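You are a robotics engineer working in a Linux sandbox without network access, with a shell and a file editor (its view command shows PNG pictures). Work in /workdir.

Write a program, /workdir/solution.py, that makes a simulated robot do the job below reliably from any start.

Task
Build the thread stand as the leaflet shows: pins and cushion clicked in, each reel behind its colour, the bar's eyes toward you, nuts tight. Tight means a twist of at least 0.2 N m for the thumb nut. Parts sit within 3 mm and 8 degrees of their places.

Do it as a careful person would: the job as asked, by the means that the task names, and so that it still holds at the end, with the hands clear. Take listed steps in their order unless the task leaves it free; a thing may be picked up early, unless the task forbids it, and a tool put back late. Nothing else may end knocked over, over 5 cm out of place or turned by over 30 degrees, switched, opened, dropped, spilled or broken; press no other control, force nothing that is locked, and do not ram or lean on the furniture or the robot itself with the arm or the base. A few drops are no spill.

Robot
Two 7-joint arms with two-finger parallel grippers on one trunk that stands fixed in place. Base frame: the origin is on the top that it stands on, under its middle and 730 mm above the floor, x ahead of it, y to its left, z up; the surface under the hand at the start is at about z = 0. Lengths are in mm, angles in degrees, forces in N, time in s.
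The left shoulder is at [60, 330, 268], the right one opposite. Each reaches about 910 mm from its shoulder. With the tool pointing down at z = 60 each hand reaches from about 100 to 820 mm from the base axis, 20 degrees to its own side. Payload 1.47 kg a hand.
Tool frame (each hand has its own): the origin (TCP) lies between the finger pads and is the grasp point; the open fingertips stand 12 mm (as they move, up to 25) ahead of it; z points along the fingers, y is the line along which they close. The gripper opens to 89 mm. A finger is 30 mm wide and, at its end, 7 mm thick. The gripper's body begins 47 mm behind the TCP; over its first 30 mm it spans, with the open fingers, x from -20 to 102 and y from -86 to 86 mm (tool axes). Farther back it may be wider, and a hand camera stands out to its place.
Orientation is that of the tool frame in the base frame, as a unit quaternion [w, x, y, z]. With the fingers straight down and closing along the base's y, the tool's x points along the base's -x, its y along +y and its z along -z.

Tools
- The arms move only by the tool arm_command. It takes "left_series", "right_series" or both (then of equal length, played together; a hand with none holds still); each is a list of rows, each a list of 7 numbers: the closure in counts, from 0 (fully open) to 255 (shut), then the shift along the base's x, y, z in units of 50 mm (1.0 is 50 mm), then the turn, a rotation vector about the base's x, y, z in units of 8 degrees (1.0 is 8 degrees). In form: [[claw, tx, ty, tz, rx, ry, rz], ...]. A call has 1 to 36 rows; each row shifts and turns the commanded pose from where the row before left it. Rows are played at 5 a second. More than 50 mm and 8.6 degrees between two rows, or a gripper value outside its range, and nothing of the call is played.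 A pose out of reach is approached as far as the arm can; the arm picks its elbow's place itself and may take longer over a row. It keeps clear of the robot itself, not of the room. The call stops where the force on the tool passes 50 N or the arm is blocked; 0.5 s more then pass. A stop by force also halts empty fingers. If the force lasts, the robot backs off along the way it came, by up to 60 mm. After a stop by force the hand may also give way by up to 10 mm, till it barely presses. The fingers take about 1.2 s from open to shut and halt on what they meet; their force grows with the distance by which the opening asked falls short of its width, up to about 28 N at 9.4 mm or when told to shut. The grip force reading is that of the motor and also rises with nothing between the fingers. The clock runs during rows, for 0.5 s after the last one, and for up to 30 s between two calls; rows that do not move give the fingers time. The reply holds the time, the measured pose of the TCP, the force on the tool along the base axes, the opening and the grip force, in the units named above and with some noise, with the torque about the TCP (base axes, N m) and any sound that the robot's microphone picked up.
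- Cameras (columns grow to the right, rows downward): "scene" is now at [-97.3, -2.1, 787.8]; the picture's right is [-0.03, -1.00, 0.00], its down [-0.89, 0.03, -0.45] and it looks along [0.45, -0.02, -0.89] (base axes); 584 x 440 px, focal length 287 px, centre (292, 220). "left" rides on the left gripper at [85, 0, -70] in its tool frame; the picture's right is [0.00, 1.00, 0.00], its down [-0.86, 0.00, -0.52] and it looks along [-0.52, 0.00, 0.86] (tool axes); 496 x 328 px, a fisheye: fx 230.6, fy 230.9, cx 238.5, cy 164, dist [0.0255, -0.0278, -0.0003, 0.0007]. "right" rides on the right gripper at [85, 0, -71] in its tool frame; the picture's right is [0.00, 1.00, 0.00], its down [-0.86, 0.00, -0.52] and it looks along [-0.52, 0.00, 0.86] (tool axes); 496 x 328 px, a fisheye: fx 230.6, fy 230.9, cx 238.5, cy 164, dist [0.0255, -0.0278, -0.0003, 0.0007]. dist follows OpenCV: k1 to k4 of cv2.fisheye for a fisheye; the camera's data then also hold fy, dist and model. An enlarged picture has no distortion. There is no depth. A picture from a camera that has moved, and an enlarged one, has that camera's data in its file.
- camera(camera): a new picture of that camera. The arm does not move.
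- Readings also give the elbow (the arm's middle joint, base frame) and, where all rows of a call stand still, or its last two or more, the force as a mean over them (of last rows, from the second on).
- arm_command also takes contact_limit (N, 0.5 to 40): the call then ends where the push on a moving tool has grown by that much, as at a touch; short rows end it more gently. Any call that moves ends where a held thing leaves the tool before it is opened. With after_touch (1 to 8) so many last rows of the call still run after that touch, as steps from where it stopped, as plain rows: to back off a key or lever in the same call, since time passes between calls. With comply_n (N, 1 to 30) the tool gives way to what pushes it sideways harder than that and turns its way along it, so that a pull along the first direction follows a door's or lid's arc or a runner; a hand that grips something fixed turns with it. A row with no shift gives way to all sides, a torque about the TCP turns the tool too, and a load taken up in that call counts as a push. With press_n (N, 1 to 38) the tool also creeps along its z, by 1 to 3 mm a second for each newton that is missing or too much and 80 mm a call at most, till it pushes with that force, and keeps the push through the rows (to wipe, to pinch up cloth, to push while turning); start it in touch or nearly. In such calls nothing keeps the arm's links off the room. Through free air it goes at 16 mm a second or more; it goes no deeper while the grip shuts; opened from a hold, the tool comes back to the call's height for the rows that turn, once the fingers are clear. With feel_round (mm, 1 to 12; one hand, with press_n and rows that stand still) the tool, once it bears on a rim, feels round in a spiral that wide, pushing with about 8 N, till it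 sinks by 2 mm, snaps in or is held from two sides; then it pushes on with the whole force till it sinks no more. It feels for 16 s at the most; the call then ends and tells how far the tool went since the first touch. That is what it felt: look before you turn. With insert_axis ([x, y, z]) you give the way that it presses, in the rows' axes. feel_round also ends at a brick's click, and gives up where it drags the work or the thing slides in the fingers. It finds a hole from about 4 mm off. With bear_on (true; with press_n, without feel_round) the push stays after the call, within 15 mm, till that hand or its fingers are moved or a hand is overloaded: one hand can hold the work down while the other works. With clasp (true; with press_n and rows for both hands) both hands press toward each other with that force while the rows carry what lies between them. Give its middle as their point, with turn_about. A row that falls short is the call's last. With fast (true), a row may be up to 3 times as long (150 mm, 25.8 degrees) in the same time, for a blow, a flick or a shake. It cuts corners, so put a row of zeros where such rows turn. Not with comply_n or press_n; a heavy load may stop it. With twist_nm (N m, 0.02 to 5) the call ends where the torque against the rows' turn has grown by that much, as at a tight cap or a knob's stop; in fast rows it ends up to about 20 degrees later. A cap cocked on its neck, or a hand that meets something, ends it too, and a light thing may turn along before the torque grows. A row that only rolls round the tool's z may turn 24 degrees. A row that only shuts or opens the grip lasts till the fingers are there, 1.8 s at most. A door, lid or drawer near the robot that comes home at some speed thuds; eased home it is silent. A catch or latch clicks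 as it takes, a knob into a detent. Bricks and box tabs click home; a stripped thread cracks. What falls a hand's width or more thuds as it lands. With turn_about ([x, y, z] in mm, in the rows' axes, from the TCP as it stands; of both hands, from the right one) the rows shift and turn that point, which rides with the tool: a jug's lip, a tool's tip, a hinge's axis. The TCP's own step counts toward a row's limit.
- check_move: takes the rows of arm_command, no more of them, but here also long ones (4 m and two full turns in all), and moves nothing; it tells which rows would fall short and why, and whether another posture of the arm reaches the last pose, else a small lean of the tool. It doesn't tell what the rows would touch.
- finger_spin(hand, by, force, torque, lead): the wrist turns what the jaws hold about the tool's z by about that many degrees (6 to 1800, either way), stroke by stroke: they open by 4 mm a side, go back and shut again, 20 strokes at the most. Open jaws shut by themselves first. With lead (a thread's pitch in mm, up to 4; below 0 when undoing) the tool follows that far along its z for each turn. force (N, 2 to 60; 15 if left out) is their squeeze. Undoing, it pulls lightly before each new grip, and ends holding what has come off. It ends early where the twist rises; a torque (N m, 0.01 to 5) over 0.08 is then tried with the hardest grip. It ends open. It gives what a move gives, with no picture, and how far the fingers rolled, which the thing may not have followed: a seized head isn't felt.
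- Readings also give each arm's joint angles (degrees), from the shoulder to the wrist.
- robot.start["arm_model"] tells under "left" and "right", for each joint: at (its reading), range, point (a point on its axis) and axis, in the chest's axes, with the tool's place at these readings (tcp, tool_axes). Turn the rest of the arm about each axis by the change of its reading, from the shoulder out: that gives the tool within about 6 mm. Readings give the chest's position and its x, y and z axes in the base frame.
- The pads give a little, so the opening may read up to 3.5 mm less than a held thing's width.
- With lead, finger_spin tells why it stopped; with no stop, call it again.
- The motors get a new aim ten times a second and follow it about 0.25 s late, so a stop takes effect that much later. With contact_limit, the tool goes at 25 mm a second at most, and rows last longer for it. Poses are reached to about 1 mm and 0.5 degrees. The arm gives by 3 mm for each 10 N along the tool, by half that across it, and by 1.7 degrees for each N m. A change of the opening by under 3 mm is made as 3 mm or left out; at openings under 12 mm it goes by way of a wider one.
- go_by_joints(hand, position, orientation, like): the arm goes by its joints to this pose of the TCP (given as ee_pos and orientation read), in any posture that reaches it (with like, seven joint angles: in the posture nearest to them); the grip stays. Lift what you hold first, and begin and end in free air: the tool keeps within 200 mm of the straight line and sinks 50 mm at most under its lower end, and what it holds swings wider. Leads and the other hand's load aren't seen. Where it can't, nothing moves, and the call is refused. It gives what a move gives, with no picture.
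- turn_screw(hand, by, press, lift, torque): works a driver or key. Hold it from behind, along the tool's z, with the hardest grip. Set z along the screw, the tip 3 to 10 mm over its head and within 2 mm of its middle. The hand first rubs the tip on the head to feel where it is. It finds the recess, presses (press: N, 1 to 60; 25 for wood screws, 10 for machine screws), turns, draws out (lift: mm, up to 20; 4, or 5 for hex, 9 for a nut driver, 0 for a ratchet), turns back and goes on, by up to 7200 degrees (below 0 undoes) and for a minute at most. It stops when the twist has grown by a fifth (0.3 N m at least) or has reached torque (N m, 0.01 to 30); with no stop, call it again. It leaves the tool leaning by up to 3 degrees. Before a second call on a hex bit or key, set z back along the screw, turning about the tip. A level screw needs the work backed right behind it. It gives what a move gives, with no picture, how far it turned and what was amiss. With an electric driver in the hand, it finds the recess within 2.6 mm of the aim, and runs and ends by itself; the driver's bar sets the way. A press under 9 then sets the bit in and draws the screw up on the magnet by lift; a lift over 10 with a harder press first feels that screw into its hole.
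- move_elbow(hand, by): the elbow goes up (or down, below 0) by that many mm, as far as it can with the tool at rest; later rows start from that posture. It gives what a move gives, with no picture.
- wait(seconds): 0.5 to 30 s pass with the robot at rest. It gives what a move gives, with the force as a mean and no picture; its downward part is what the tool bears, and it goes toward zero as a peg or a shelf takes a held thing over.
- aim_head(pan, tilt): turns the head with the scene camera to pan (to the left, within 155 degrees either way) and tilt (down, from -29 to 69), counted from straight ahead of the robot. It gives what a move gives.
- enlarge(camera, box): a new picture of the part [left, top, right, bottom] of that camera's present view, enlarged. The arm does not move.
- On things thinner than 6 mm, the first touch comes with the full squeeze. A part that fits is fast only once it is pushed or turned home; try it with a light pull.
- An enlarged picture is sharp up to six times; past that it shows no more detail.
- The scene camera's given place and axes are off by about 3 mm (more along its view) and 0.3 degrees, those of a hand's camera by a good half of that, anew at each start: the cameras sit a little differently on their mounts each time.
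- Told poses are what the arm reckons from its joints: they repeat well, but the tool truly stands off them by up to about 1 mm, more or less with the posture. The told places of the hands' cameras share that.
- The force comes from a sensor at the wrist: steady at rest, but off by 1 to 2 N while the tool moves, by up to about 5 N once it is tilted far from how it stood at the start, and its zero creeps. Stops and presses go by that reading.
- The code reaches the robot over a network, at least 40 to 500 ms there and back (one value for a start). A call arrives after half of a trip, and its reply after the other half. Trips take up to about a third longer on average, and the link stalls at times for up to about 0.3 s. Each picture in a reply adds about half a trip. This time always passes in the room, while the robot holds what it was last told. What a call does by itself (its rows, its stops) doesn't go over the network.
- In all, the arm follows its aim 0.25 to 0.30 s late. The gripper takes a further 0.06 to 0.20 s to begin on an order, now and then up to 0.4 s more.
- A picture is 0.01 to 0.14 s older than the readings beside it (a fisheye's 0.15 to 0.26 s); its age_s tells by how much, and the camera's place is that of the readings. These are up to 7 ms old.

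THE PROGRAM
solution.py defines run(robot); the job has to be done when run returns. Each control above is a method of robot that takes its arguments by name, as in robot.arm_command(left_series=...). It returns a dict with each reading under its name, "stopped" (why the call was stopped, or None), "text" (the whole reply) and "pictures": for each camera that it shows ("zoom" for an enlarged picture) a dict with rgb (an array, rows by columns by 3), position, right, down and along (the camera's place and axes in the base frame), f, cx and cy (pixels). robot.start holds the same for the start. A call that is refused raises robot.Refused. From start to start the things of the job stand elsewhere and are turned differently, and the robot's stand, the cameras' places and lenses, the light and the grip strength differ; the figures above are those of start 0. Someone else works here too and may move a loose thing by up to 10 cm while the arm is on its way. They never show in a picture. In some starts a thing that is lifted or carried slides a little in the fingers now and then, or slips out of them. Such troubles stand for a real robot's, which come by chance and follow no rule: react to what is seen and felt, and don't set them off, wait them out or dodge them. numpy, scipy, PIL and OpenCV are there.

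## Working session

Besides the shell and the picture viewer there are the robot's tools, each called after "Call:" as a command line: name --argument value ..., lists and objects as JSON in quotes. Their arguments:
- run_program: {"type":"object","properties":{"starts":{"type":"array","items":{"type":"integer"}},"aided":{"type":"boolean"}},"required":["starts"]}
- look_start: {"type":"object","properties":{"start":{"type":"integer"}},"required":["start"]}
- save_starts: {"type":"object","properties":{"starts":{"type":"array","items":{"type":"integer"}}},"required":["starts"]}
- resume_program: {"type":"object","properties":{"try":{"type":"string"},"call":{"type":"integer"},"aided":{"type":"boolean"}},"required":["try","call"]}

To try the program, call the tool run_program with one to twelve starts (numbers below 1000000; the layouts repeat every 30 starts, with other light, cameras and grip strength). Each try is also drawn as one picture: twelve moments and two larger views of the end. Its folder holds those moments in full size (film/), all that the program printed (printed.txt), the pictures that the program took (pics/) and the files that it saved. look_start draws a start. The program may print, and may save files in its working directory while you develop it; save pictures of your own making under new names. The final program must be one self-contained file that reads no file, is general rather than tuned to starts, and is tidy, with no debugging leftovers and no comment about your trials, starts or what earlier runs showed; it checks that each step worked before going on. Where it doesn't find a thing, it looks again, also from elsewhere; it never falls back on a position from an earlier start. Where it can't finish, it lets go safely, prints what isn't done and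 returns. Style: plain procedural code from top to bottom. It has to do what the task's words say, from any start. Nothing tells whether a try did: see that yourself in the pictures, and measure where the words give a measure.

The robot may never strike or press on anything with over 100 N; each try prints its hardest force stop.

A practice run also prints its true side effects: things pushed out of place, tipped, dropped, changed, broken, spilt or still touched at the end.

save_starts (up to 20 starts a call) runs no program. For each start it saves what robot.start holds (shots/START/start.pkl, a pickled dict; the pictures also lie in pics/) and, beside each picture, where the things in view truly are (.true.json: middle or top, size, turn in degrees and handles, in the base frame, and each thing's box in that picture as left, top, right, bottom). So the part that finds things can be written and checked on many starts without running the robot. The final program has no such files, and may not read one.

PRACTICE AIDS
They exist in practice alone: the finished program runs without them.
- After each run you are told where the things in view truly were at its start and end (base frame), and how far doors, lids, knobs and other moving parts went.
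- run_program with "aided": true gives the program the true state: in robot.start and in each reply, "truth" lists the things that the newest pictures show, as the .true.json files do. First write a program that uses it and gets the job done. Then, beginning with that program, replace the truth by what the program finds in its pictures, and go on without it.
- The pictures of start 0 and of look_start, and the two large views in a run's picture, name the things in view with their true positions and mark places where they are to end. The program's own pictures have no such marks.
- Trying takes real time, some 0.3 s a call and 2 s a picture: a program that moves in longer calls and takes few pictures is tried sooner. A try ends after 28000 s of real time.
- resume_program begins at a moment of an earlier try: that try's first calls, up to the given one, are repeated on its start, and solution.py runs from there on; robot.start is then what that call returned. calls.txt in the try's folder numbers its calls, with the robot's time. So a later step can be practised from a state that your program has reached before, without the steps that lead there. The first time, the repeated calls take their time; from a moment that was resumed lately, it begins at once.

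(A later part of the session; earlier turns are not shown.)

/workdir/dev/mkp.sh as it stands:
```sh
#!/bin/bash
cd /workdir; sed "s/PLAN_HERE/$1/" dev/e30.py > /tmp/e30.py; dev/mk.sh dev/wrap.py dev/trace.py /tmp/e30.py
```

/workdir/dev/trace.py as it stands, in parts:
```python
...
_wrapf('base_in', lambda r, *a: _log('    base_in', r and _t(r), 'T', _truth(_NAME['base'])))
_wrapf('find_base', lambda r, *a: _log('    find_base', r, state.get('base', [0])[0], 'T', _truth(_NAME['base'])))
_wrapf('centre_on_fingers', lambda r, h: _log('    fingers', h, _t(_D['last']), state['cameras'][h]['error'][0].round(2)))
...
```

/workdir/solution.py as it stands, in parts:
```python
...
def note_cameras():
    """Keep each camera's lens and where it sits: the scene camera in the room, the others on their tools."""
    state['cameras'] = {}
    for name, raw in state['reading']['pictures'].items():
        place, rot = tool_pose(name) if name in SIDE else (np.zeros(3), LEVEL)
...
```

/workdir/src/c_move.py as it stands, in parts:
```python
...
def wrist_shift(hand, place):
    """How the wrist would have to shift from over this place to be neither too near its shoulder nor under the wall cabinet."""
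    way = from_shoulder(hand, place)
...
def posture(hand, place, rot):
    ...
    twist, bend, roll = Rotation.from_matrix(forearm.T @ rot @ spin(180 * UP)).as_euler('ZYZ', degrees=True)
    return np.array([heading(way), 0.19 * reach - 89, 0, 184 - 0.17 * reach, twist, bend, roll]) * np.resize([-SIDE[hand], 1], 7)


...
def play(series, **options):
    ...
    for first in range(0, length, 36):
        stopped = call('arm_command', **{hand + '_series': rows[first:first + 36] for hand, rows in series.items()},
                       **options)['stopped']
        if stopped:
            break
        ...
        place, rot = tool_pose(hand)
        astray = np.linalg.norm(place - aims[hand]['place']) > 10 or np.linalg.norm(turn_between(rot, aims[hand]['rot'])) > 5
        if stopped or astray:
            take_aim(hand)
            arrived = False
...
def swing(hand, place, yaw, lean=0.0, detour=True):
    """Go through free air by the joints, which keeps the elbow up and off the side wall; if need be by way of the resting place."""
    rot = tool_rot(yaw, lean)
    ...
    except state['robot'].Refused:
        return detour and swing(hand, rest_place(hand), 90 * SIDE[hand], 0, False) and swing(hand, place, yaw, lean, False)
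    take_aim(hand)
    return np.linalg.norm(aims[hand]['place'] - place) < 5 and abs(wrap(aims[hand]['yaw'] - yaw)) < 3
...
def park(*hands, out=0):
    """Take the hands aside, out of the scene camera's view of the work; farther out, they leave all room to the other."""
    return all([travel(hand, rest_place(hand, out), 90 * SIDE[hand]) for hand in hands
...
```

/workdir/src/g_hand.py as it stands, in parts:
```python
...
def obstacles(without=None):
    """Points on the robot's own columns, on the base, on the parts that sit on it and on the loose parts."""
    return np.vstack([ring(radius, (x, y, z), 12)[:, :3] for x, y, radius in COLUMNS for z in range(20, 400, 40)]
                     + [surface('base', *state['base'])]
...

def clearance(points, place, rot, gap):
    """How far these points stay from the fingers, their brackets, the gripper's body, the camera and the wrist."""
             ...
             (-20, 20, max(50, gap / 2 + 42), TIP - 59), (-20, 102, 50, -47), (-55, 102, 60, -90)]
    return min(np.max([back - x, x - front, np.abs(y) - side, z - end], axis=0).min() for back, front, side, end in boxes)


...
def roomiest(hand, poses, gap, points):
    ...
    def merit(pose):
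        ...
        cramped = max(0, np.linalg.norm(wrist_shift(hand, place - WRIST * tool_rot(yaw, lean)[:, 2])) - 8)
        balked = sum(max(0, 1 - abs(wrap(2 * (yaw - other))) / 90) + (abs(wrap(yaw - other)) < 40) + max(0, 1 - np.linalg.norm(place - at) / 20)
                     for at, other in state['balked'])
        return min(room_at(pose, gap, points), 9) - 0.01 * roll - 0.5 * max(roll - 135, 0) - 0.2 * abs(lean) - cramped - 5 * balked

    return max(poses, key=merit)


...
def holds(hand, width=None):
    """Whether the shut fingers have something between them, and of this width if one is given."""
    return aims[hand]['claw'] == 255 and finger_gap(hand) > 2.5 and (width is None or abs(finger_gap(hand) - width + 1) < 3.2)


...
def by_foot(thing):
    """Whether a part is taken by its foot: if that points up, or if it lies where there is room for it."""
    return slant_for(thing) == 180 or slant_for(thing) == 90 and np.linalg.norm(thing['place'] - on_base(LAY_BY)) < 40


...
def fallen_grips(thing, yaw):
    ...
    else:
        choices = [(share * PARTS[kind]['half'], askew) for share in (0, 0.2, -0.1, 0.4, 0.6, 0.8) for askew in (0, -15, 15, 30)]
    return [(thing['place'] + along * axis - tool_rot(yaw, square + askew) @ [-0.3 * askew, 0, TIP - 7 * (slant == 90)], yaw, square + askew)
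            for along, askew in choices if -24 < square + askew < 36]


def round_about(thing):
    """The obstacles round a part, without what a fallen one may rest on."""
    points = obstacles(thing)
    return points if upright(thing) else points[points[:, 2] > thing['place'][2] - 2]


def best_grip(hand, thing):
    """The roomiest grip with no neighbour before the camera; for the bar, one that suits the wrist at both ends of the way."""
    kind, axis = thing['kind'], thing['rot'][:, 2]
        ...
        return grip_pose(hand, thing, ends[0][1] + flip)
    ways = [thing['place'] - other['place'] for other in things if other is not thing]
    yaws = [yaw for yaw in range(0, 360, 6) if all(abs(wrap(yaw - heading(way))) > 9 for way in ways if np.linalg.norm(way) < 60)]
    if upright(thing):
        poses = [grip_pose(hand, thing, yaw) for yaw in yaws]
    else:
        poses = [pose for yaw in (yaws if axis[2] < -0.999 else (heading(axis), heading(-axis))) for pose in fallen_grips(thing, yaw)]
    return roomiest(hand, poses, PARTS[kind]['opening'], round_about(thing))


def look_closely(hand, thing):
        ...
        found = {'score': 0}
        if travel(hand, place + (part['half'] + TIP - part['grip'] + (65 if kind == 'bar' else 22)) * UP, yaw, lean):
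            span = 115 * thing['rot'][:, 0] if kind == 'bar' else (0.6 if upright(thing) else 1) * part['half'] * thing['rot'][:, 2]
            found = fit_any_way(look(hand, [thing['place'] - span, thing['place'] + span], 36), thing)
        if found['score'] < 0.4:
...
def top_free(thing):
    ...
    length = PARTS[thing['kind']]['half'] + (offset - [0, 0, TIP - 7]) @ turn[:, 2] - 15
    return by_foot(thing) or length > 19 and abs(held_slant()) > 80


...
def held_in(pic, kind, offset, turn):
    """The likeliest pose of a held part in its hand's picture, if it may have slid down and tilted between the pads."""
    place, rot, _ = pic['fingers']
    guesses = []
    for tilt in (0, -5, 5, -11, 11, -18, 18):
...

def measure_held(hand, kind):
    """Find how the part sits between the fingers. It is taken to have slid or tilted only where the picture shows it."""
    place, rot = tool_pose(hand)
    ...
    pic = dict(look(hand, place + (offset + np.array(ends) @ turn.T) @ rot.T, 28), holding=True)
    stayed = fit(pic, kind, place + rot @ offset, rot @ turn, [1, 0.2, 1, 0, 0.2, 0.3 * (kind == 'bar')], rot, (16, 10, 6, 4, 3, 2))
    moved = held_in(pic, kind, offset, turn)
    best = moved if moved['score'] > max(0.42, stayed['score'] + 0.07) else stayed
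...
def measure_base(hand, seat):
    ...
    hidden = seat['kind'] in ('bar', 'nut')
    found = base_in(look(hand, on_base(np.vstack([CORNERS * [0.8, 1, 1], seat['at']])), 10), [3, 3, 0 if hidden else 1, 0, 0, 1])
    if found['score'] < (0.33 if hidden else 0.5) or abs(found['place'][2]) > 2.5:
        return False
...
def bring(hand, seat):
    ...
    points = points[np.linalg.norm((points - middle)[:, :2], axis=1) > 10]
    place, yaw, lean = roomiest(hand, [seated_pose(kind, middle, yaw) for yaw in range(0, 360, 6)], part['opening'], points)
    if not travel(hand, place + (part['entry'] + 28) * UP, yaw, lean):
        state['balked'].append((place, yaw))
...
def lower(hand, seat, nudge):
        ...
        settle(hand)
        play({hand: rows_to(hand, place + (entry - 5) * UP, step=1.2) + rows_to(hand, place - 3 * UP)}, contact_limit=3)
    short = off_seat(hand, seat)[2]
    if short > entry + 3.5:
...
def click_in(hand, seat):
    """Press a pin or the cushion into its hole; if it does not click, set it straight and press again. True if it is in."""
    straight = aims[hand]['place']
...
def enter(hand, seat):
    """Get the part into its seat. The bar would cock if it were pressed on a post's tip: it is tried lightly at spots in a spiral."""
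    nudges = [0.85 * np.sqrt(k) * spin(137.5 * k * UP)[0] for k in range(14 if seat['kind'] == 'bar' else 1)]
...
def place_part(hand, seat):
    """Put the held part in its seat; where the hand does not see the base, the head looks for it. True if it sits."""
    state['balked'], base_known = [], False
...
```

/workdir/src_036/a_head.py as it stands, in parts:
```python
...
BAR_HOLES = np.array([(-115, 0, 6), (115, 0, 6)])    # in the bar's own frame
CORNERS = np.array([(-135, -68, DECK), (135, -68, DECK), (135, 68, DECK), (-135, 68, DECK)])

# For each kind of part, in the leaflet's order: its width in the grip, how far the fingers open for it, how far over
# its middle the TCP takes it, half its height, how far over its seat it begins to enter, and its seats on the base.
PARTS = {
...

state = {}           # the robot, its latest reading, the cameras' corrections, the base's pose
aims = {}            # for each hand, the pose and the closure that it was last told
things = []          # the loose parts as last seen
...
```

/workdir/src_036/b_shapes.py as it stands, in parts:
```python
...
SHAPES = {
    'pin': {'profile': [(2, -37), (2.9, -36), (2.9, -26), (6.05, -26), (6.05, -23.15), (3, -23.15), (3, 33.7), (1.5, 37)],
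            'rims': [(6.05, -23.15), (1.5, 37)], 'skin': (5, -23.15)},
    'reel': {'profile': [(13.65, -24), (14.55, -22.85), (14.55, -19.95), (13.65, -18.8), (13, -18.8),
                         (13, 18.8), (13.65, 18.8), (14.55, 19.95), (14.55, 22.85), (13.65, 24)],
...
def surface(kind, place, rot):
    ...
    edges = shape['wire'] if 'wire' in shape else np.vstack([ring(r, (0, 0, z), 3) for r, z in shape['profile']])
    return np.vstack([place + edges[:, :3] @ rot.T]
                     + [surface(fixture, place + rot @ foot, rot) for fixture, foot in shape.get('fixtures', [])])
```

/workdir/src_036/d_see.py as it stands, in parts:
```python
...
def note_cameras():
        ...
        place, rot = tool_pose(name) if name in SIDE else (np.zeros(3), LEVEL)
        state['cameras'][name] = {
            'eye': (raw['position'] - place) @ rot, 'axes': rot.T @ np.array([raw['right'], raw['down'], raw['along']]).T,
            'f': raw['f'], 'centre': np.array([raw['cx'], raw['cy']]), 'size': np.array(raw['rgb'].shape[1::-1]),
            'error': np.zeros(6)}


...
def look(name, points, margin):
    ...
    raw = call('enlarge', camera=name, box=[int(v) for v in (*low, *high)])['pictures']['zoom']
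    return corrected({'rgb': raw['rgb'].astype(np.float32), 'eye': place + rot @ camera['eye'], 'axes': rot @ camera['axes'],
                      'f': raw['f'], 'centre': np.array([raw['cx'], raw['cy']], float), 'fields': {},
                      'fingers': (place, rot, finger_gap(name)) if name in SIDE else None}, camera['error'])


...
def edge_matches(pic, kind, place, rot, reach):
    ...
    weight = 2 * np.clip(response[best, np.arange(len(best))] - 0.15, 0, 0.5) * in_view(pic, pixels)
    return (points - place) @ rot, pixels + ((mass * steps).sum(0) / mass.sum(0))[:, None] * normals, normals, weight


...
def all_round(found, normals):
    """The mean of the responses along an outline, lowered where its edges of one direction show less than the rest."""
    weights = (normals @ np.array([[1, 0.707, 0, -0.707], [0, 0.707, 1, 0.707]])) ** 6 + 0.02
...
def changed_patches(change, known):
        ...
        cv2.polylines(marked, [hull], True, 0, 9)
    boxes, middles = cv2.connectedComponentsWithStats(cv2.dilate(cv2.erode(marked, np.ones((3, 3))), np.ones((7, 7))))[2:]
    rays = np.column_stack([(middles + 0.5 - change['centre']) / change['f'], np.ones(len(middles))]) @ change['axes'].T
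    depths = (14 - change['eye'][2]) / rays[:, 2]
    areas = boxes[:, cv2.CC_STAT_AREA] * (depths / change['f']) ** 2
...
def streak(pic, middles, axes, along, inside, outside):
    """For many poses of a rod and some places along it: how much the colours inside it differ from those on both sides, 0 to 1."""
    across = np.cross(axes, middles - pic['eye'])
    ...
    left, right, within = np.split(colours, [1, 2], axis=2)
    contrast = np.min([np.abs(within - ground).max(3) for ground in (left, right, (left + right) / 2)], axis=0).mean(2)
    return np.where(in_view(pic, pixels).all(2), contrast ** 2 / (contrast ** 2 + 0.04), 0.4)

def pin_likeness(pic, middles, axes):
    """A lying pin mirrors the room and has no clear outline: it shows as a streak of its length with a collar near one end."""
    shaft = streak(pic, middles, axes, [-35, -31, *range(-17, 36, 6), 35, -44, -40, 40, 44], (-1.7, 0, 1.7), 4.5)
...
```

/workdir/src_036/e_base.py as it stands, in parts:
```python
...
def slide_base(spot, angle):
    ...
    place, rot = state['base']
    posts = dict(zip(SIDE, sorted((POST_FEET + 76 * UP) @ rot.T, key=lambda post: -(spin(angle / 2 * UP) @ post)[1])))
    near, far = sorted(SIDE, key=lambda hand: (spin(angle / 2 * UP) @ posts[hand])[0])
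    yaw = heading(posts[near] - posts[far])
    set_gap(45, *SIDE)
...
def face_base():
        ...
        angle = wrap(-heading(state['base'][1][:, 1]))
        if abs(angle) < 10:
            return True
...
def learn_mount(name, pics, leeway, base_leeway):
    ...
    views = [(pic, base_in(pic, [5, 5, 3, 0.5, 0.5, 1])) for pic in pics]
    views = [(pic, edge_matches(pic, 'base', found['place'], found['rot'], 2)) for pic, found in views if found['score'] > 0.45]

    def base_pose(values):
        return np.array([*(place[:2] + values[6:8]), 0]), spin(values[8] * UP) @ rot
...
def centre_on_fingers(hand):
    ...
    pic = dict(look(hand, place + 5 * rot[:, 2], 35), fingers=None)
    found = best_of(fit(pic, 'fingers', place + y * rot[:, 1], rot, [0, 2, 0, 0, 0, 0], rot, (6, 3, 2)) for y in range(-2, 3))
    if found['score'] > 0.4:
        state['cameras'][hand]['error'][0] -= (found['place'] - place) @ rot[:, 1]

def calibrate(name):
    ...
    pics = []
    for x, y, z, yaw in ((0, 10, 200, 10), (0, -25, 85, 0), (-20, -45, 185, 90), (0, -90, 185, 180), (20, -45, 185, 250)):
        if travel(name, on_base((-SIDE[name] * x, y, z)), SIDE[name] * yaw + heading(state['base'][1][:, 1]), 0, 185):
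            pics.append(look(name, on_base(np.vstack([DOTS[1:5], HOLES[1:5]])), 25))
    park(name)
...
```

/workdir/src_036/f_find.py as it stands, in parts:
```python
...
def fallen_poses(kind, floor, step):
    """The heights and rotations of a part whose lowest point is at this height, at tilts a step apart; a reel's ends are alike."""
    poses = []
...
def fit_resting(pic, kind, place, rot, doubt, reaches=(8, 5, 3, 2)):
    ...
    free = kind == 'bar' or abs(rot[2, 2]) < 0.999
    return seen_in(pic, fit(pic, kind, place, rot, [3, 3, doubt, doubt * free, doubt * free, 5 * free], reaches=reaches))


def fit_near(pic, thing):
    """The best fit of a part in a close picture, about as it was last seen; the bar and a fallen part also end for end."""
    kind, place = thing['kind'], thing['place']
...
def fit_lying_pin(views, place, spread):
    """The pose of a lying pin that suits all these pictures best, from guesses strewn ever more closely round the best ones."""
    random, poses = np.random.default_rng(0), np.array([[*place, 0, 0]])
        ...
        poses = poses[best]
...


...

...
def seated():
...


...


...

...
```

```bash
cd /workdir; cat > dev/e40.py <<'EOF'
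exec(open('/workdir/dev/ed.py').read())
A,B,C,D,E,F,G,H=['src/'+n+'.py' for n in 'a_head b_shapes c_move d_see e_base f_find g_hand h_run'.split()]
sub(A,'''state = {}           # the robot, its latest reading, the cameras' corrections, the base's pose
''','''state = {}           # what is known so far; begin() lists its entries
''')
sub(B,"""    'pin': {'profile': [(2, -37), (2.9, -36), (2.9, -26), (6.05, -26), (6.05, -23.15), (3, -23.15), (3, 33.7), (1.5, 37)],
""","""    'pin': {'profile': [(2, -37), (2.9, -36), (2.9, -26), (6.05, -26), (6.05, -23.15), (3, -23.15),
                        (3, 33.7), (1.5, 37)],
""")
sub(B,'''    return np.vstack([place + edges[:, :3] @ rot.T]
                     + [surface(fixture, place + rot @ foot, rot) for fixture, foot in shape.get('fixtures', [])])
''','''    fixtures = [surface(fixture, place + rot @ foot, rot) for fixture, foot in shape.get('fixtures', [])]
    return np.vstack([place + edges[:, :3] @ rot.T] + fixtures)
''')
sub(C,'''"""How the wrist would have to shift from over this place to be neither too near its shoulder nor under the wall cabinet."""''',
'''"""The shift from over this place that keeps the wrist clear of its shoulder and of the wall cabinet."""''')
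sub(C,'''    return np.array([heading(way), 0.19 * reach - 89, 0, 184 - 0.17 * reach, twist, bend, roll]) * np.resize([-SIDE[hand], 1], 7)
''','''    joints = np.array([heading(way), 0.19 * reach - 89, 0, 184 - 0.17 * reach, twist, bend, roll])
    return joints * np.resize([-SIDE[hand], 1], 7)
''')
sub(C,'''        stopped = call('arm_command', **{hand + '_series': rows[first:first + 36] for hand, rows in series.items()},
                       **options)['stopped']
''','''        batch = {hand + '_series': rows[first:first + 36] for hand, rows in series.items()}
        stopped = call('arm_command', **batch, **options)['stopped']
''')
sub(C,'''        astray = np.linalg.norm(place - aims[hand]['place']) > 10 or np.linalg.norm(turn_between(rot, aims[hand]['rot'])) > 5
        if stopped or astray:
''','''        miss, turn = place - aims[hand]['place'], turn_between(rot, aims[hand]['rot'])
        if stopped or np.linalg.norm(miss) > 10 or np.linalg.norm(turn) > 5:
''')
sub(C,'''    """Go through free air by the joints, which keeps the elbow up and off the side wall; if need be by way of the resting place."""''',
'''    """Go through free air by the joints, with the elbow up and off the side wall; if need be by the resting place."""''')
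sub(C,'''        return detour and swing(hand, rest_place(hand), 90 * SIDE[hand], 0, False) and swing(hand, place, yaw, lean, False)
''','''        return (detour and swing(hand, rest_place(hand), 90 * SIDE[hand], detour=False)
                and swing(hand, place, yaw, lean, detour=False))
''')
sub(C,'''"""Take the hands aside, out of the scene camera's view of the work; farther out, they leave all room to the other."""''',
'''"""Take the hands aside, out of the head's view of the work; farther out, one leaves all room to the other."""''')

sub(D,'''        state['cameras'][name] = {
            'eye': (raw['position'] - place) @ rot, 'axes': rot.T @ np.array([raw['right'], raw['down'], raw['along']]).T,
            'f': raw['f'], 'centre': np.array([raw['cx'], raw['cy']]), 'size': np.array(raw['rgb'].shape[1::-1]),
            'error': np.zeros(6)}
''','''        axes = np.array([raw['right'], raw['down'], raw['along']]).T
        state['cameras'][name] = {'eye': (raw['position'] - place) @ rot, 'axes': rot.T @ axes, 'error': np.zeros(6),
                                  'f': raw['f'], 'centre': np.array([raw['cx'], raw['cy']]),
                                  'size': np.array(raw['rgb'].shape[1::-1])}
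''')
sub(D,'''    return corrected({'rgb': raw['rgb'].astype(np.float32), 'eye': place + rot @ camera['eye'], 'axes': rot @ camera['axes'],
                      'f': raw['f'], 'centre': np.array([raw['cx'], raw['cy']], float), 'fields': {},
                      'fingers': (place, rot, finger_gap(name)) if name in SIDE else None}, camera['error'])
''','''    pic = {'rgb': raw['rgb'].astype(np.float32), 'eye': place + rot @ camera['eye'], 'axes': rot @ camera['axes'],
           'f': raw['f'], 'centre': np.array([raw['cx'], raw['cy']], float), 'fields': {},
           'fingers': (place, rot, finger_gap(name)) if name in SIDE else None}
    return corrected(pic, camera['error'])
''')
sub(D,'''    return (points - place) @ rot, pixels + ((mass * steps).sum(0) / mass.sum(0))[:, None] * normals, normals, weight
''','''    shift = (mass * steps).sum(0) / mass.sum(0)
    return (points - place) @ rot, pixels + shift[:, None] * normals, normals, weight
''')
sub(D,'''"""The mean of the responses along an outline, lowered where its edges of one direction show less than the rest."""''',
'''"""The mean response along an outline, lowered where its edges of one direction show less than the rest."""''')
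sub(D,'''    boxes, middles = cv2.connectedComponentsWithStats(cv2.dilate(cv2.erode(marked, np.ones((3, 3))), np.ones((7, 7))))[2:]
    rays = np.column_stack([(middles + 0.5 - change['centre']) / change['f'], np.ones(len(middles))]) @ change['axes'].T
''','''    marked = cv2.dilate(cv2.erode(marked, np.ones((3, 3))), np.ones((7, 7)))
    boxes, middles = cv2.connectedComponentsWithStats(marked)[2:]
    slopes = (middles + 0.5 - change['centre']) / change['f']
    rays = np.column_stack([slopes, np.ones(len(slopes))]) @ change['axes'].T
''')
sub(D,'''"""For many poses of a rod and some places along it: how much the colours inside it differ from those on both sides, 0 to 1."""''',
'''"""For many poses of a rod and some places along it: how much it differs in colour from both sides, 0 to 1."""''')
sub(D,'''    contrast = np.min([np.abs(within - ground).max(3) for ground in (left, right, (left + right) / 2)], axis=0).mean(2)
''','''    contrast = np.min([np.abs(within - ground).max(3) for ground in (left, right, (left + right) / 2)], 0).mean(2)
''')
sub(D,'''"""A lying pin mirrors the room and has no clear outline: it shows as a streak of its length with a collar near one end."""''',
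'''"""A lying pin mirrors the room and has no clear outline: it shows as a streak with a collar near one end."""''')

sub(E,'''    views = [(pic, edge_matches(pic, 'base', found['place'], found['rot'], 2)) for pic, found in views if found['score'] > 0.45]
''','''    views = [(pic, edge_matches(pic, 'base', found['place'], found['rot'], 2))
             for pic, found in views if found['score'] > 0.45]
''')
sub(E,'''    found = best_of(fit(pic, 'fingers', place + y * rot[:, 1], rot, [0, 2, 0, 0, 0, 0], rot, (6, 3, 2)) for y in range(-2, 3))
''','''    found = best_of(fit(pic, 'fingers', place + y * rot[:, 1], rot, [0, 2, 0, 0, 0, 0], rot, (6, 3, 2))
                    for y in range(-2, 3))
''')
sub(E,'''    for x, y, z, yaw in ((0, 10, 200, 10), (0, -25, 85, 0), (-20, -45, 185, 90), (0, -90, 185, 180), (20, -45, 185, 250)):
        if travel(name, on_base((-SIDE[name] * x, y, z)), SIDE[name] * yaw + heading(state['base'][1][:, 1]), 0, 185):
''','''    for x, y, z, yaw in VIEWPOINTS:
        if travel(name, on_base((-SIDE[name] * x, y, z)), SIDE[name] * yaw + heading(state['base'][1][:, 1]), 0, 185):
''')
sub(A,'''CORNERS = np.array([(-135, -68, DECK), (135, -68, DECK), (135, 68, DECK), (-135, 68, DECK)])
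''','''CORNERS = np.array([(-135, -68, DECK), (135, -68, DECK), (135, 68, DECK), (-135, 68, DECK)])
# The places and yaws over the base from which a hand's camera is calibrated; mirrored for the left hand.
VIEWPOINTS = [(0, 10, 200, 10), (0, -25, 85, 0), (-20, -45, 185, 90), (0, -90, 185, 180), (20, -45, 185, 250)]
''')
sub(E,'''    posts = dict(zip(SIDE, sorted((POST_FEET + 76 * UP) @ rot.T, key=lambda post: -(spin(angle / 2 * UP) @ post)[1])))
    near, far = sorted(SIDE, key=lambda hand: (spin(angle / 2 * UP) @ posts[hand])[0])
''','''    halfway = spin(angle / 2 * UP)
    posts = dict(zip(SIDE, sorted((POST_FEET + 76 * UP) @ rot.T, key=lambda post: -(halfway @ post)[1])))
    near, far = sorted(SIDE, key=lambda hand: (halfway @ posts[hand])[0])
''')
sub(E,"if abs(angle) < 10:","if abs(angle) < 6:")

sub(F,'''    """The heights and rotations of a part whose lowest point is at this height, at tilts a step apart; a reel's ends are alike."""''',
'''    """The heights and rotations of a part that rests on this floor, at tilts a step apart; a reel's ends are alike."""''')
sub(F,'''    return seen_in(pic, fit(pic, kind, place, rot, [3, 3, doubt, doubt * free, doubt * free, 5 * free], reaches=reaches))
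''','''    slack = [3, 3, doubt, doubt * free, doubt * free, 5 * free]
    return seen_in(pic, fit(pic, kind, place, rot, slack, reaches=reaches))
''')
sub(F,'''"""The best fit of a part in a close picture, about as it was last seen; the bar and a fallen part also end for end."""''',
'''"""The best fit of a part in a close picture, about as last seen; the bar and a fallen part also end for end."""''')
sub(F,'''"""The pose of a lying pin that suits all these pictures best, from guesses strewn ever more closely round the best ones."""''',
'''"""The pose of a lying pin that suits all these pictures, from guesses strewn ever closer round the best ones."""''')
sub(F,'''        poses = poses + scale * random.normal(size=poses.shape) + np.outer(random.random(len(poses)) < 0.1, [0, 0, 0, 180, 0])
''','''        poses = poses + scale * random.normal(size=poses.shape)
        poses[random.random(len(poses)) < 0.1, 3] += 180
''')
sub(F,'''    return seen_in(views[-1], {'kind': 'pin', 'place': poses[0, :3], 'rot': rots[best[0]], 'score': scores[-1, best[0]]})
''','''    pin = {'kind': 'pin', 'place': poses[0, :3], 'rot': rots[best[0]], 'score': scores[-1, best[0]]}
    return seen_in(views[-1], pin)
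''')
sub(F,'''        thing['views'].append(pic)
        return fit_lying_pin(thing['views'][:1] + thing['views'][1:][-2:], place, [6, 6, 9 * (len(thing['views']) > 1)])
''','''        views = thing['views']
        views.append(pic)
        return fit_lying_pin(views[:1] + views[1:][-2:], place, [6, 6, 9 * (len(views) > 1)])
''')
sub(F,'''    others = [fit_resting(pic, kind, *guess, 3) for floor in (0, 6, 13, 19)
              for guess in search(pic, kind, fallen_poses(kind, floor, 15), place[:2] - 22, place[:2] + 22, 1.5, 3)]
''','''    others = [fit_resting(pic, kind, *guess, 3) for floor in (0, 6, 13, 19)
              for guess in search(pic, kind, fallen_poses(kind, floor, 15), place[:2] - 22, place[:2] + 22, 1.5, 3)]
''')
sub(F,'''    return [{'kind': seat['kind'], 'place': on_base(seat['at']), 'rot': state['base'][1]} for seat in seats if seat['done']]
''','''    return [{'kind': seat['kind'], 'place': on_base(seat['at']), 'rot': state['base'][1]}
            for seat in seats if seat['done']]
''')
between(F,"    if kind == 'reel':\n        return abs(find['sight']","def loose",'''    if kind == 'reel':
        side_on = abs(find['sight'] @ find['rot'][:, 2]) < 0.965
        return side_on and any(unlike(find, seat) < 0.65 for seat in open_seats(kind))
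    if kind == 'cushion':
        return (red > 0.45 and yellow < 0.65) or not upright(find)
    if kind == 'nut':
        return yellow > 0.65
    return kind == 'bar' or (-0.25 < red < 0.45 and yellow < 0.55)


''')
sub(F,'''    taken = [(seat['at'], 11 + 8 * (seat['kind'] in ('reel', 'cushion'))) for seat in seats if seat['done'] or seat['tried']]
    if find['kind'] in ('pin', 'thimble', 'nut'):
        taken += [(PEG_FOOT + 7 * UP, 11)] + [(foot + height * UP, 11) for foot in POST_FEET for height in range(5, 111, 15)]
''','''    taken = [(seat['at'], 19 if seat['kind'] in ('reel', 'cushion') else 11)
             for seat in seats if seat['done'] or seat['tried']]
    if find['kind'] in ('pin', 'thimble', 'nut'):
        taken += [(PEG_FOOT + 7 * UP, 11)] + [(foot + z * UP, 11) for foot in POST_FEET for z in range(5, 111, 15)]
''')
sub(F,'''    """A find's likeness, less something where a close look found nothing, and less what showed of it before the change.

    A fallen part and the thimble, which mirrors the table, show only faintly: they count more near the other parts.
''','''    """A find's likeness, lowered where a close look found nothing and by what showed of it before the change.

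    A fallen part and the thimble, which mirrors the table, show only faintly: they count more near the other parts.
''')
sub(F,'''    return merit - remote + 0.35 * (bareness(pic, place) - 0.6) if kind == 'thimble' or not upright(find) else merit
''','''    if kind == 'thimble' or not upright(find):
        return merit - remote + 0.35 * (bareness(pic, place) - 0.6)
    return merit
''')
sub(F,'''"""The likeliest fits of a kind: the bar's by its holes; in a picture of changes, one for each patch that no known part explains."""''',
'''"""The likeliest fits of a kind: the bar's by its holes; in a picture of changes, one for each unexplained patch."""''')
sub(F,'''        guesses = [guess for middle in patches for guess in search(pic, kind, poses, middle[:2] - 14, middle[:2] + 14, 2, 1)]
''','''        guesses = [guess for middle in patches[:, :2]
                   for guess in search(pic, kind, poses, middle - 14, middle + 14, 2, 1)]
''')
between(F,'''    """The base and the table before it, seen by a hand''',"    park('left')\n    return pics",'''    """The base and the table before it, seen by a hand from the far side: what is hidden from the head."""
    place, pics = state['base'][0], []
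    if travel('left', place + TRAVEL * UP, 180):
        pics = [look('left', [(x, place[1] + y + dy, 10) for x in (90, place[0] + 70) for dy in (-110, 110)], 0)
                for y in (-170, 0, 170)]
''')
sub(F,'''"""Look over the table from the head and both hands for the loose parts; for this seat's, also fallen or half hidden."""''',
'''"""Look over the table from the head and both hands for the loose parts; for this seat's, also fallen or hidden."""''')
sub(F,'''    if state['spots'] and 'first tiles' not in state:
        state.update({'first tiles': tiles, 'first things': [dict(thing) for thing in things], 'farthest': np.max(state['spots'], 0)[0]})
    kind = seat['kind']
    changes = list(map(change_from, state['first tiles'], tiles)) if kind in state['touched'] and kind in FALLS else []
''','''    if state['spots'] and not state['first tiles']:
        state['first tiles'], state['first things'] = tiles, [dict(thing) for thing in things]
        state['farthest'] = max(spot[0] for spot in state['spots'])
    kind = seat['kind']
    changes = list(map(change_from, state['first tiles'], tiles)) if kind in state['touched'] & set(FALLS) else []
''')
sub(F,'''        find_parts(sides + tiles + (changes and changes + pictures_from_behind()), kind, 0.36, fallen=True)
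''','''        behind = pictures_from_behind() if changes else []
        find_parts(sides + tiles + changes + behind, kind, 0.36, fallen=True)
''')
between(F,"    found = best_of(fit(pic, kind, place + height * UP","def in_the_way",'''    slack = [1, 1, 2, 0, 0, 0.5 * (kind == 'bar')]
    found = best_of(fit(pic, kind, place + z * UP, state['base'][1], slack, reaches=(8, 5, 3, 2)) for z in (0, 4, 8))
    if found['score'] > 0.4 and np.linalg.norm((found['place'] - place)[:2]) < 3:
        return dict(found, doubtful=False)
    return None


''')
between(F,'''    """The loose part that belongs in a seat''',"    free = open_seats('reel')",'''    """The loose part for a seat: a reel by its colour; else one seen clearly, first of all if it is in the way."""
    def rank(thing):
        return thing['merit'] > 0.56, in_the_way(thing) != bool(state['balked']), -thing['place'][0]

    parts = [thing for thing in things if thing['kind'] == seat['kind']]
    if seat['kind'] != 'reel':
        return max(parts, key=rank, default=None)
''')
sub(F,'''        if free[n] is seat and all(unlike(parts[k], seat) < unlike(parts[k], other) + 0.17 for other in seats if 'tint' in other):
''','''        nearest = min(unlike(parts[k], other) for other in seats if other['kind'] == 'reel')
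        if free[n] is seat and unlike(parts[k], seat) < nearest + 0.17:
''')

between(G,"    return np.vstack([ring(radius, (x, y, z), 12)","def clearance",'''    columns = [ring(radius, (x, y, z), 12)[:, :3] for x, y, radius in COLUMNS for z in range(20, 400, 40)]
    parts = [surface(thing['kind'], thing['place'], thing['rot']) for thing in things + seated() if thing is not without]
    return np.vstack(columns + [surface('base', *state['base'])] + parts)


''')
sub(G,'''    parts = [surface(thing['kind'], thing['place'], thing['rot']) for thing in things + seated() if thing is not without]
''','''    parts = [surface(part['kind'], part['place'], part['rot']) for part in things + seated() if part is not without]
''')
sub(G,'''    return min(np.max([back - x, x - front, np.abs(y) - side, z - end], axis=0).min() for back, front, side, end in boxes)
''','''    return min(np.max([back - x, x - front, np.abs(y) - side, z - end], 0).min() for back, front, side, end in boxes)
''')
between(G,"        balked = sum(max(0, 1 - abs(wrap(2","    return max(poses, key=merit)",'''        balked = sum(max(0, 1 - abs(wrap(2 * (yaw - other))) / 90) + (abs(wrap(yaw - other)) < 40)
                     + max(0, 1 - np.linalg.norm(place - at) / 20) for at, other in state['balked'])
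        effort = 0.01 * roll + 0.5 * max(roll - 135, 0) + 0.2 * abs(lean) + cramped
        return min(room_at(pose, gap, points), 9) - effort - 5 * balked

''')
sub(G,'''    return aims[hand]['claw'] == 255 and finger_gap(hand) > 2.5 and (width is None or abs(finger_gap(hand) - width + 1) < 3.2)
''','''    gap = finger_gap(hand)
    return aims[hand]['claw'] == 255 and gap > 2.5 and (width is None or abs(gap - width + 1) < 3.2)
''')
sub(G,'''    return slant_for(thing) == 180 or slant_for(thing) == 90 and np.linalg.norm(thing['place'] - on_base(LAY_BY)) < 40
''','''    slant = slant_for(thing)
    return slant == 180 or (slant == 90 and np.linalg.norm(thing['place'] - on_base(LAY_BY)) < 40)
''')
between(G,"        choices = [(share * PARTS","def round_about",'''        choices = [(share * PARTS[kind]['half'], askew)
                   for share in (0, 0.2, -0.1, 0.4, 0.6, 0.8) for askew in (0, -15, 15, 30)]
    poses = []
    for along, askew in choices:
        lean, pads = square + askew, [-0.3 * askew, 0, TIP - 7 * (slant == 90)]
        if -24 < lean < 36:
            poses.append((thing['place'] + along * axis - tool_rot(yaw, lean) @ pads, yaw, lean))
    return poses


''')
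sub(G,'''"""The roomiest grip with no neighbour before the camera; for the bar, one that suits the wrist at both ends of the way."""''',
'''"""The roomiest grip with no neighbour before the camera; for the bar, one that suits the wrist all the way."""''')
between(G,"    ways = [thing['place'] - other['place']","    return roomiest(hand, poses, PARTS[kind]['opening'], round_about",'''    ways = [thing['place'] - other['place'] for other in things if other is not thing]
    blocked = [heading(way) for way in ways if np.linalg.norm(way) < 60]
    yaws = [yaw for yaw in range(0, 360, 6) if all(abs(wrap(yaw - other)) > 9 for other in blocked)]
    if upright(thing):
        poses = [grip_pose(hand, thing, yaw) for yaw in yaws]
    else:
        yaws = yaws if axis[2] < -0.999 else (heading(axis), heading(-axis))
        poses = [pose for yaw in yaws for pose in fallen_grips(thing, yaw)]
''')
sub(G,'''        if travel(hand, place + (part['half'] + TIP - part['grip'] + (65 if kind == 'bar' else 22)) * UP, yaw, lean):
            span = 115 * thing['rot'][:, 0] if kind == 'bar' else (0.6 if upright(thing) else 1) * part['half'] * thing['rot'][:, 2]
''','''        if travel(hand, place + (part['half'] + TIP - part['grip'] + (65 if kind == 'bar' else 22)) * UP, yaw, lean):
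            span = thing['rot'] @ ([115, 0, 0] if kind == 'bar' else part['half'] * (0.6 if upright(thing) else 1) * UP)
''')
sub(G,'''    return by_foot(thing) or length > 19 and abs(held_slant()) > 80
''','''    return by_foot(thing) or (length > 19 and abs(held_slant()) > 80)
''')
sub(G,'''"""The likeliest pose of a held part in its hand's picture, if it may have slid down and tilted between the pads."""''',
'''"""The likeliest pose of a held part in its hand's picture, if it may have slid and tilted between the pads."""''')
between(G,"    place, rot, _ = pic['fingers']\n    guesses = []","def measure_held",'''    def merit(found):
        slid, tilted = (found['place'] - place) @ rot[:, 0] - offset[0], turn_between(rot @ turn, found['rot'])
        return found['score'] - 0.012 * abs(slid) - 0.003 * np.linalg.norm(tilted)

    place, rot, _ = pic['fingers']
    patch = np.array([(x, 0, z) for x in np.arange(-10, 10, 0.5) for z in np.arange(0, 4, 0.5)])
    guesses = []
    for tilt in (0, -5, 5, -11, 11, -18, 18):
        pose = rot @ spin([0, tilt, 0]) @ turn
        for z in np.arange(max(offset[2] - 24, PARTS[kind]['grip'] - 12), TIP + PARTS[kind]['half'] - 6, 4):
            places = place + (patch + z * UP) @ rot.T
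            scores = scan(pic, kind, pose, places, 0.5)
            guesses.append((scores.max() - 0.003 * abs(tilt), places[scores.argmax()], pose))
    fits = [fit(pic, kind, *guess[1:], [2, 0.2, 2, 0, 2, 0], rot, (10, 6, 4, 3, 2))
            for guess in sorted(guesses, key=lambda guess: -guess[0])[:6]]
    return max(fits, key=merit)


''')
sub(G,'''"""Find how the part sits between the fingers. It is taken to have slid or tilted only where the picture shows it."""''',
'''"""Find how the part sits between the fingers; it counts as slid or tilted only where the picture shows that."""''')
sub(G,'''    stayed = fit(pic, kind, place + rot @ offset, rot @ turn, [1, 0.2, 1, 0, 0.2, 0.3 * (kind == 'bar')], rot, (16, 10, 6, 4, 3, 2))
''','''    slack = [1, 0.2, 1, 0, 0.2, 0.3 * (kind == 'bar')]
    stayed = fit(pic, kind, place + rot @ offset, rot @ turn, slack, rot, (16, 10, 6, 4, 3, 2))
''')
sub(G,'''    found = base_in(look(hand, on_base(np.vstack([CORNERS * [0.8, 1, 1], seat['at']])), 10), [3, 3, 0 if hidden else 1, 0, 0, 1])
''','''    pic = look(hand, on_base(np.vstack([CORNERS * [0.8, 1, 1], seat['at']])), 10)
    found = base_in(pic, [3, 3, 0 if hidden else 1, 0, 0, 1])
''')
sub(G,'''    place, yaw, lean = roomiest(hand, [seated_pose(kind, middle, yaw) for yaw in range(0, 360, 6)], part['opening'], points)
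''','''    poses = [seated_pose(kind, middle, yaw) for yaw in range(0, 360, 6)]
    place, yaw, lean = roomiest(hand, poses, part['opening'], points)
''')
sub(G,'''        play({hand: rows_to(hand, place + (entry - 5) * UP, step=1.2) + rows_to(hand, place - 3 * UP)}, contact_limit=3)
''','''        rows = rows_to(hand, place + (entry - 5) * UP, step=1.2) + rows_to(hand, place - 3 * UP)
        play({hand: rows}, contact_limit=3)
''')
sub(G,'''"""Press a pin or the cushion into its hole; if it does not click, set it straight and press again. True if it is in."""''',
'''"""Press a pin or the cushion into its hole; with no click, set it straight and press again. True if it is in."""''')
sub(G,'''"""Get the part into its seat. The bar would cock if it were pressed on a post's tip: it is tried lightly at spots in a spiral."""''',
'''"""Get the part into its seat. The bar would cock if pressed on a post's tip: it is tried lightly in a spiral."""''')
sub(G,'''"""Put the held part in its seat; where the hand does not see the base, the head looks for it. True if it sits."""''',
'''"""Put the held part in its seat; where the hand does not see the base, the head looks for it. True if it sits."""''')
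EOF
python dev/e40.py && awk 'length>120 {print FILENAME": "FNR": "length": "$0}' src/*.py; grep -n "Refused" -r runs/03[0-6]*/log.txt | head; grep -h "^REFUSED" runs/0*/log.txt | cut -c1-160 | sort | uniq -c | sort -rn | head -20
```

```text
src/g_hand.py: 394: 121:     """Press a part that stands in its seat home with the shut fingers. True if it clicked or is as low as it belongs."""
src/h_run.py: 4: 126:     """Fetch the part for a seat and put it there; after any trouble, look over the table and at the seat. True if it sits."""
src/h_run.py: 46: 128:     seats[:] = [{'kind': kind, 'at': at, 'done': False, 'tried': False} for kind, part in PARTS.items() for at in part['seats']]
    107 REFUSED go_by_joints travel<bring<place_part it found no way there; nothing moved
      7 REFUSED go_by_joints travel<stand_up it found no way there; nothing moved
      6 REFUSED go_by_joints travel<put_back<place_part it found no way there; nothing moved
      5 REFUSED go_by_joints travel<hand_over it found no way there; nothing moved
      3 REFUSED go_by_joints travel<look_closely<pick it found no way there; nothing moved
      2 REFUSED go_by_joints travel<lay_by<set_right it found no way there; nothing moved
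      1 REFUSED go_by_joints travel<park<table_pictures it found no way there; nothing moved
      1 REFUSED go_by_joints travel it found no way there; nothing moved
      1 REFUSED go_by_joints  it found no way there; nothing moved
      1 REFUSED arm_command rise<travel row 1 steps farther than a row can; nothing moved
```

```bash
cd /workdir; cat > src/h_run.py <<'EOF'
# ---------------------------------------------------------------- the job

def attempt(seat):
    """Fetch the part for a seat and put it there, or go on with one that has already entered it. True if it sits."""
    if part_for(seat) is None and not survey(seat):
        return False
    entered = part_in(seat, 'scene') if seat['tried'] else None
    thing = entered or part_for(seat)
    if thing is None:
        state['missed'].clear()
        return False
    hand = 'left' if thing['place'][1] > 0 else 'right'
    park(OTHER[hand], out=90)
    state['clicked'] = False
    if not take(hand, thing):
        return False
    seat['tried'] = True
    if entered and insert(hand, seat):
        return finish_seat(hand, seat)
    holder = set_right(hand, thing)
    return holder is not None and place_part(holder, seat)


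def fill(seat, attempts):
    """Try to fill a seat; after any trouble, set down what is held and look at everything afresh. True if it sits."""
    state.update(balked=[], missed=[])
    for _ in range(attempts):
        try:
            if attempt(seat):
                return True
        except state['robot'].Refused:
            for hand in SIDE:
                take_aim(hand)
        for hand in filter(holds, SIDE):
            put_back(hand, seat['kind'])
        things.clear()
    return False


def build():
    """Fill the seats kind by kind; a seat that gives trouble waits till the others of its kind are done."""
    for kind in PARTS:
        for attempts in (2, 3, 7):
            for seat in open_seats(kind):
                seat['done'] = fill(seat, attempts)
        if open_seats(kind):
            return


def withdraw():
    """Lower what a hand still holds till it touches, let go, and take both hands aside."""
    for hand in SIDE:
        take_aim(hand)
        if holds(hand):
            move(hand, [*aims[hand]['place'][:2], TIP], contact_limit=3)
            set_gap(finger_gap(hand) + 20, hand)
    park(*SIDE)


def begin(robot):
    state.clear()
    state.update({
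        'robot': robot,
        'reading': robot.start,     # the latest readings
        'cameras': {},              # each camera's lens, mount and correction
        'base': None,               # the base's place and rotation
        'farthest': TABLE[1][0],    # the x of the farthest part; the wall cabinet hangs beyond it
        'spots': [],                # where parts were clearly seen to stand ready
        'first tiles': [],          # the table as first seen, to tell what has changed
        'first things': [],         # the loose parts in those pictures
        'touched': set(),           # the kinds of part that a hand has gone for
        'missed': [],               # where the part for the present seat was sought in vain
        'balked': [],               # the places and yaws that have been tried for it
        'held': None,               # the held part's place and rotation in its tool's frame
        'taken': None,              # the pose in which it was taken
        'unladen': 0.0,             # the load on the tool just before that
        'clicked': False,           # whether it has been heard to click in
    })
    things.clear()
    seats[:] = [{'kind': kind, 'at': at, 'done': False, 'tried': False} for kind in PARTS for at in PARTS[kind]['seats']]
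    for hand in SIDE:
        aims[hand] = {'claw': 0.0}
        take_aim(hand)
    note_cameras()


def run(robot):
    begin(robot)
    prepared = False
    try:
        prepared = unfold_arms() and prepare_base()
        if prepared:
            build()
    except robot.Refused as refusal:
        print('The robot refused a call:', refusal)
    withdraw()
    missing = ([] if prepared else ['base facing the robot']) + [seat['kind'] for seat in seats if not seat['done']]
    print('Not done: ' + ', '.join(missing) if missing else 'The thread stand is built.')
EOF
cat > dev/e41.py <<'EOF'
exec(open('/workdir/dev/ed.py').read())
A,B,C,D,E,F,G,H=['src/'+n+'.py' for n in 'a_head b_shapes c_move d_see e_base f_find g_hand h_run'.split()]
sub(G,'''"""Press a part that stands in its seat home with the shut fingers. True if it clicked or is as low as it belongs."""''',
'''"""Press a part that stands in its seat home with the shut fingers. True if it clicked or is all the way down."""''')
sub(D,"    state['cameras'] = {}\n","")
sub(H,'''    seats[:] = [{'kind': kind, 'at': at, 'done': False, 'tried': False} for kind in PARTS for at in PARTS[kind]['seats']]
''','''    seats[:] = [{'kind': kind, 'at': at, 'done': False, 'tried': False}
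                for kind, part in PARTS.items() for at in part['seats']]
''')
sub('dev/trace.py',"state.get('base', [0])[0], 'T'","(state['base'] or [0])[0], 'T'")
EOF
python dev/e41.py; for f in src/[a-g]_*.py; do tail -c 200 $f | tail -n 3 | cat -A | cut -c1-60 | tail -n 2; echo "-- $f"; done; dev/mk.sh; awk 'length>120' solution.py; python -m pycodestyle --max-line-length=120 solution.py 2>&1 | head
```

```text
$
$
-- src/a_head.py
$
$
-- src/b_shapes.py
$
$
-- src/c_move.py
$
$
-- src/d_see.py
$
$
-- src/e_base.py
    return None$
$
-- src/f_find.py
            break$
    return False$
-- src/g_hand.py
1552 solution.py
python3.13: No module named pycodestyle
```

```bash
cd /workdir; printf '\n' >> src/f_find.py; printf '\n\n' >> src/g_hand.py; dev/mk.sh; python - <<'EOF'
import re
s=open('/workdir/solution.py').read().split('\n')
for i,l in enumerate(s):
    if l.startswith(('def ','# ---')):
        b=0
        while s[i-1-b]=='': b+=1
        prev=s[i-1-b]
        want=1 if prev.startswith('# ---') else 2
        if b!=want: print(i+1,l[:60],b,prev[:50])
EOF
python - <<'EOF'
import symtable,builtins
src=open('/workdir/solution.py').read()
t=symtable.symtable(src,'s','exec'); G={s.get_name() for s in t.get_symbols() if s.is_assigned() or s.is_imported() or s.is_namespace()}
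def walk(t):
    for s in t.get_symbols():
        if s.is_global() and s.is_referenced() and s.get_name() not in G and not hasattr(builtins,s.get_name()): print('undefined',t.get_name(),s.get_name())
        if t.get_type()=='function' and s.is_local() and not s.is_referenced() and not s.is_parameter() and s.get_name()!='_' and not any(s.get_name() in c.get_frees() for c in t.get_children() if c.get_type()=='function'): print('unused',t.get_name(),s.get_name())
    for c in t.get_children(): walk(c)
walk(t)
EOF
cp -r src src_037; dev/mk.sh dev/wrap.py dev/trace.py
```

```text
1555 solution.py
unused turned_edges outward
unused play first
unused search_by_marks rot
unused streak within
unused table_pictures y
unused slide_base count
unused fallen_poses depth
unused fits_in poses
unused pictures_from_behind y
unused best_grip blocked
unused lay_by offset
1643 solution.py
```

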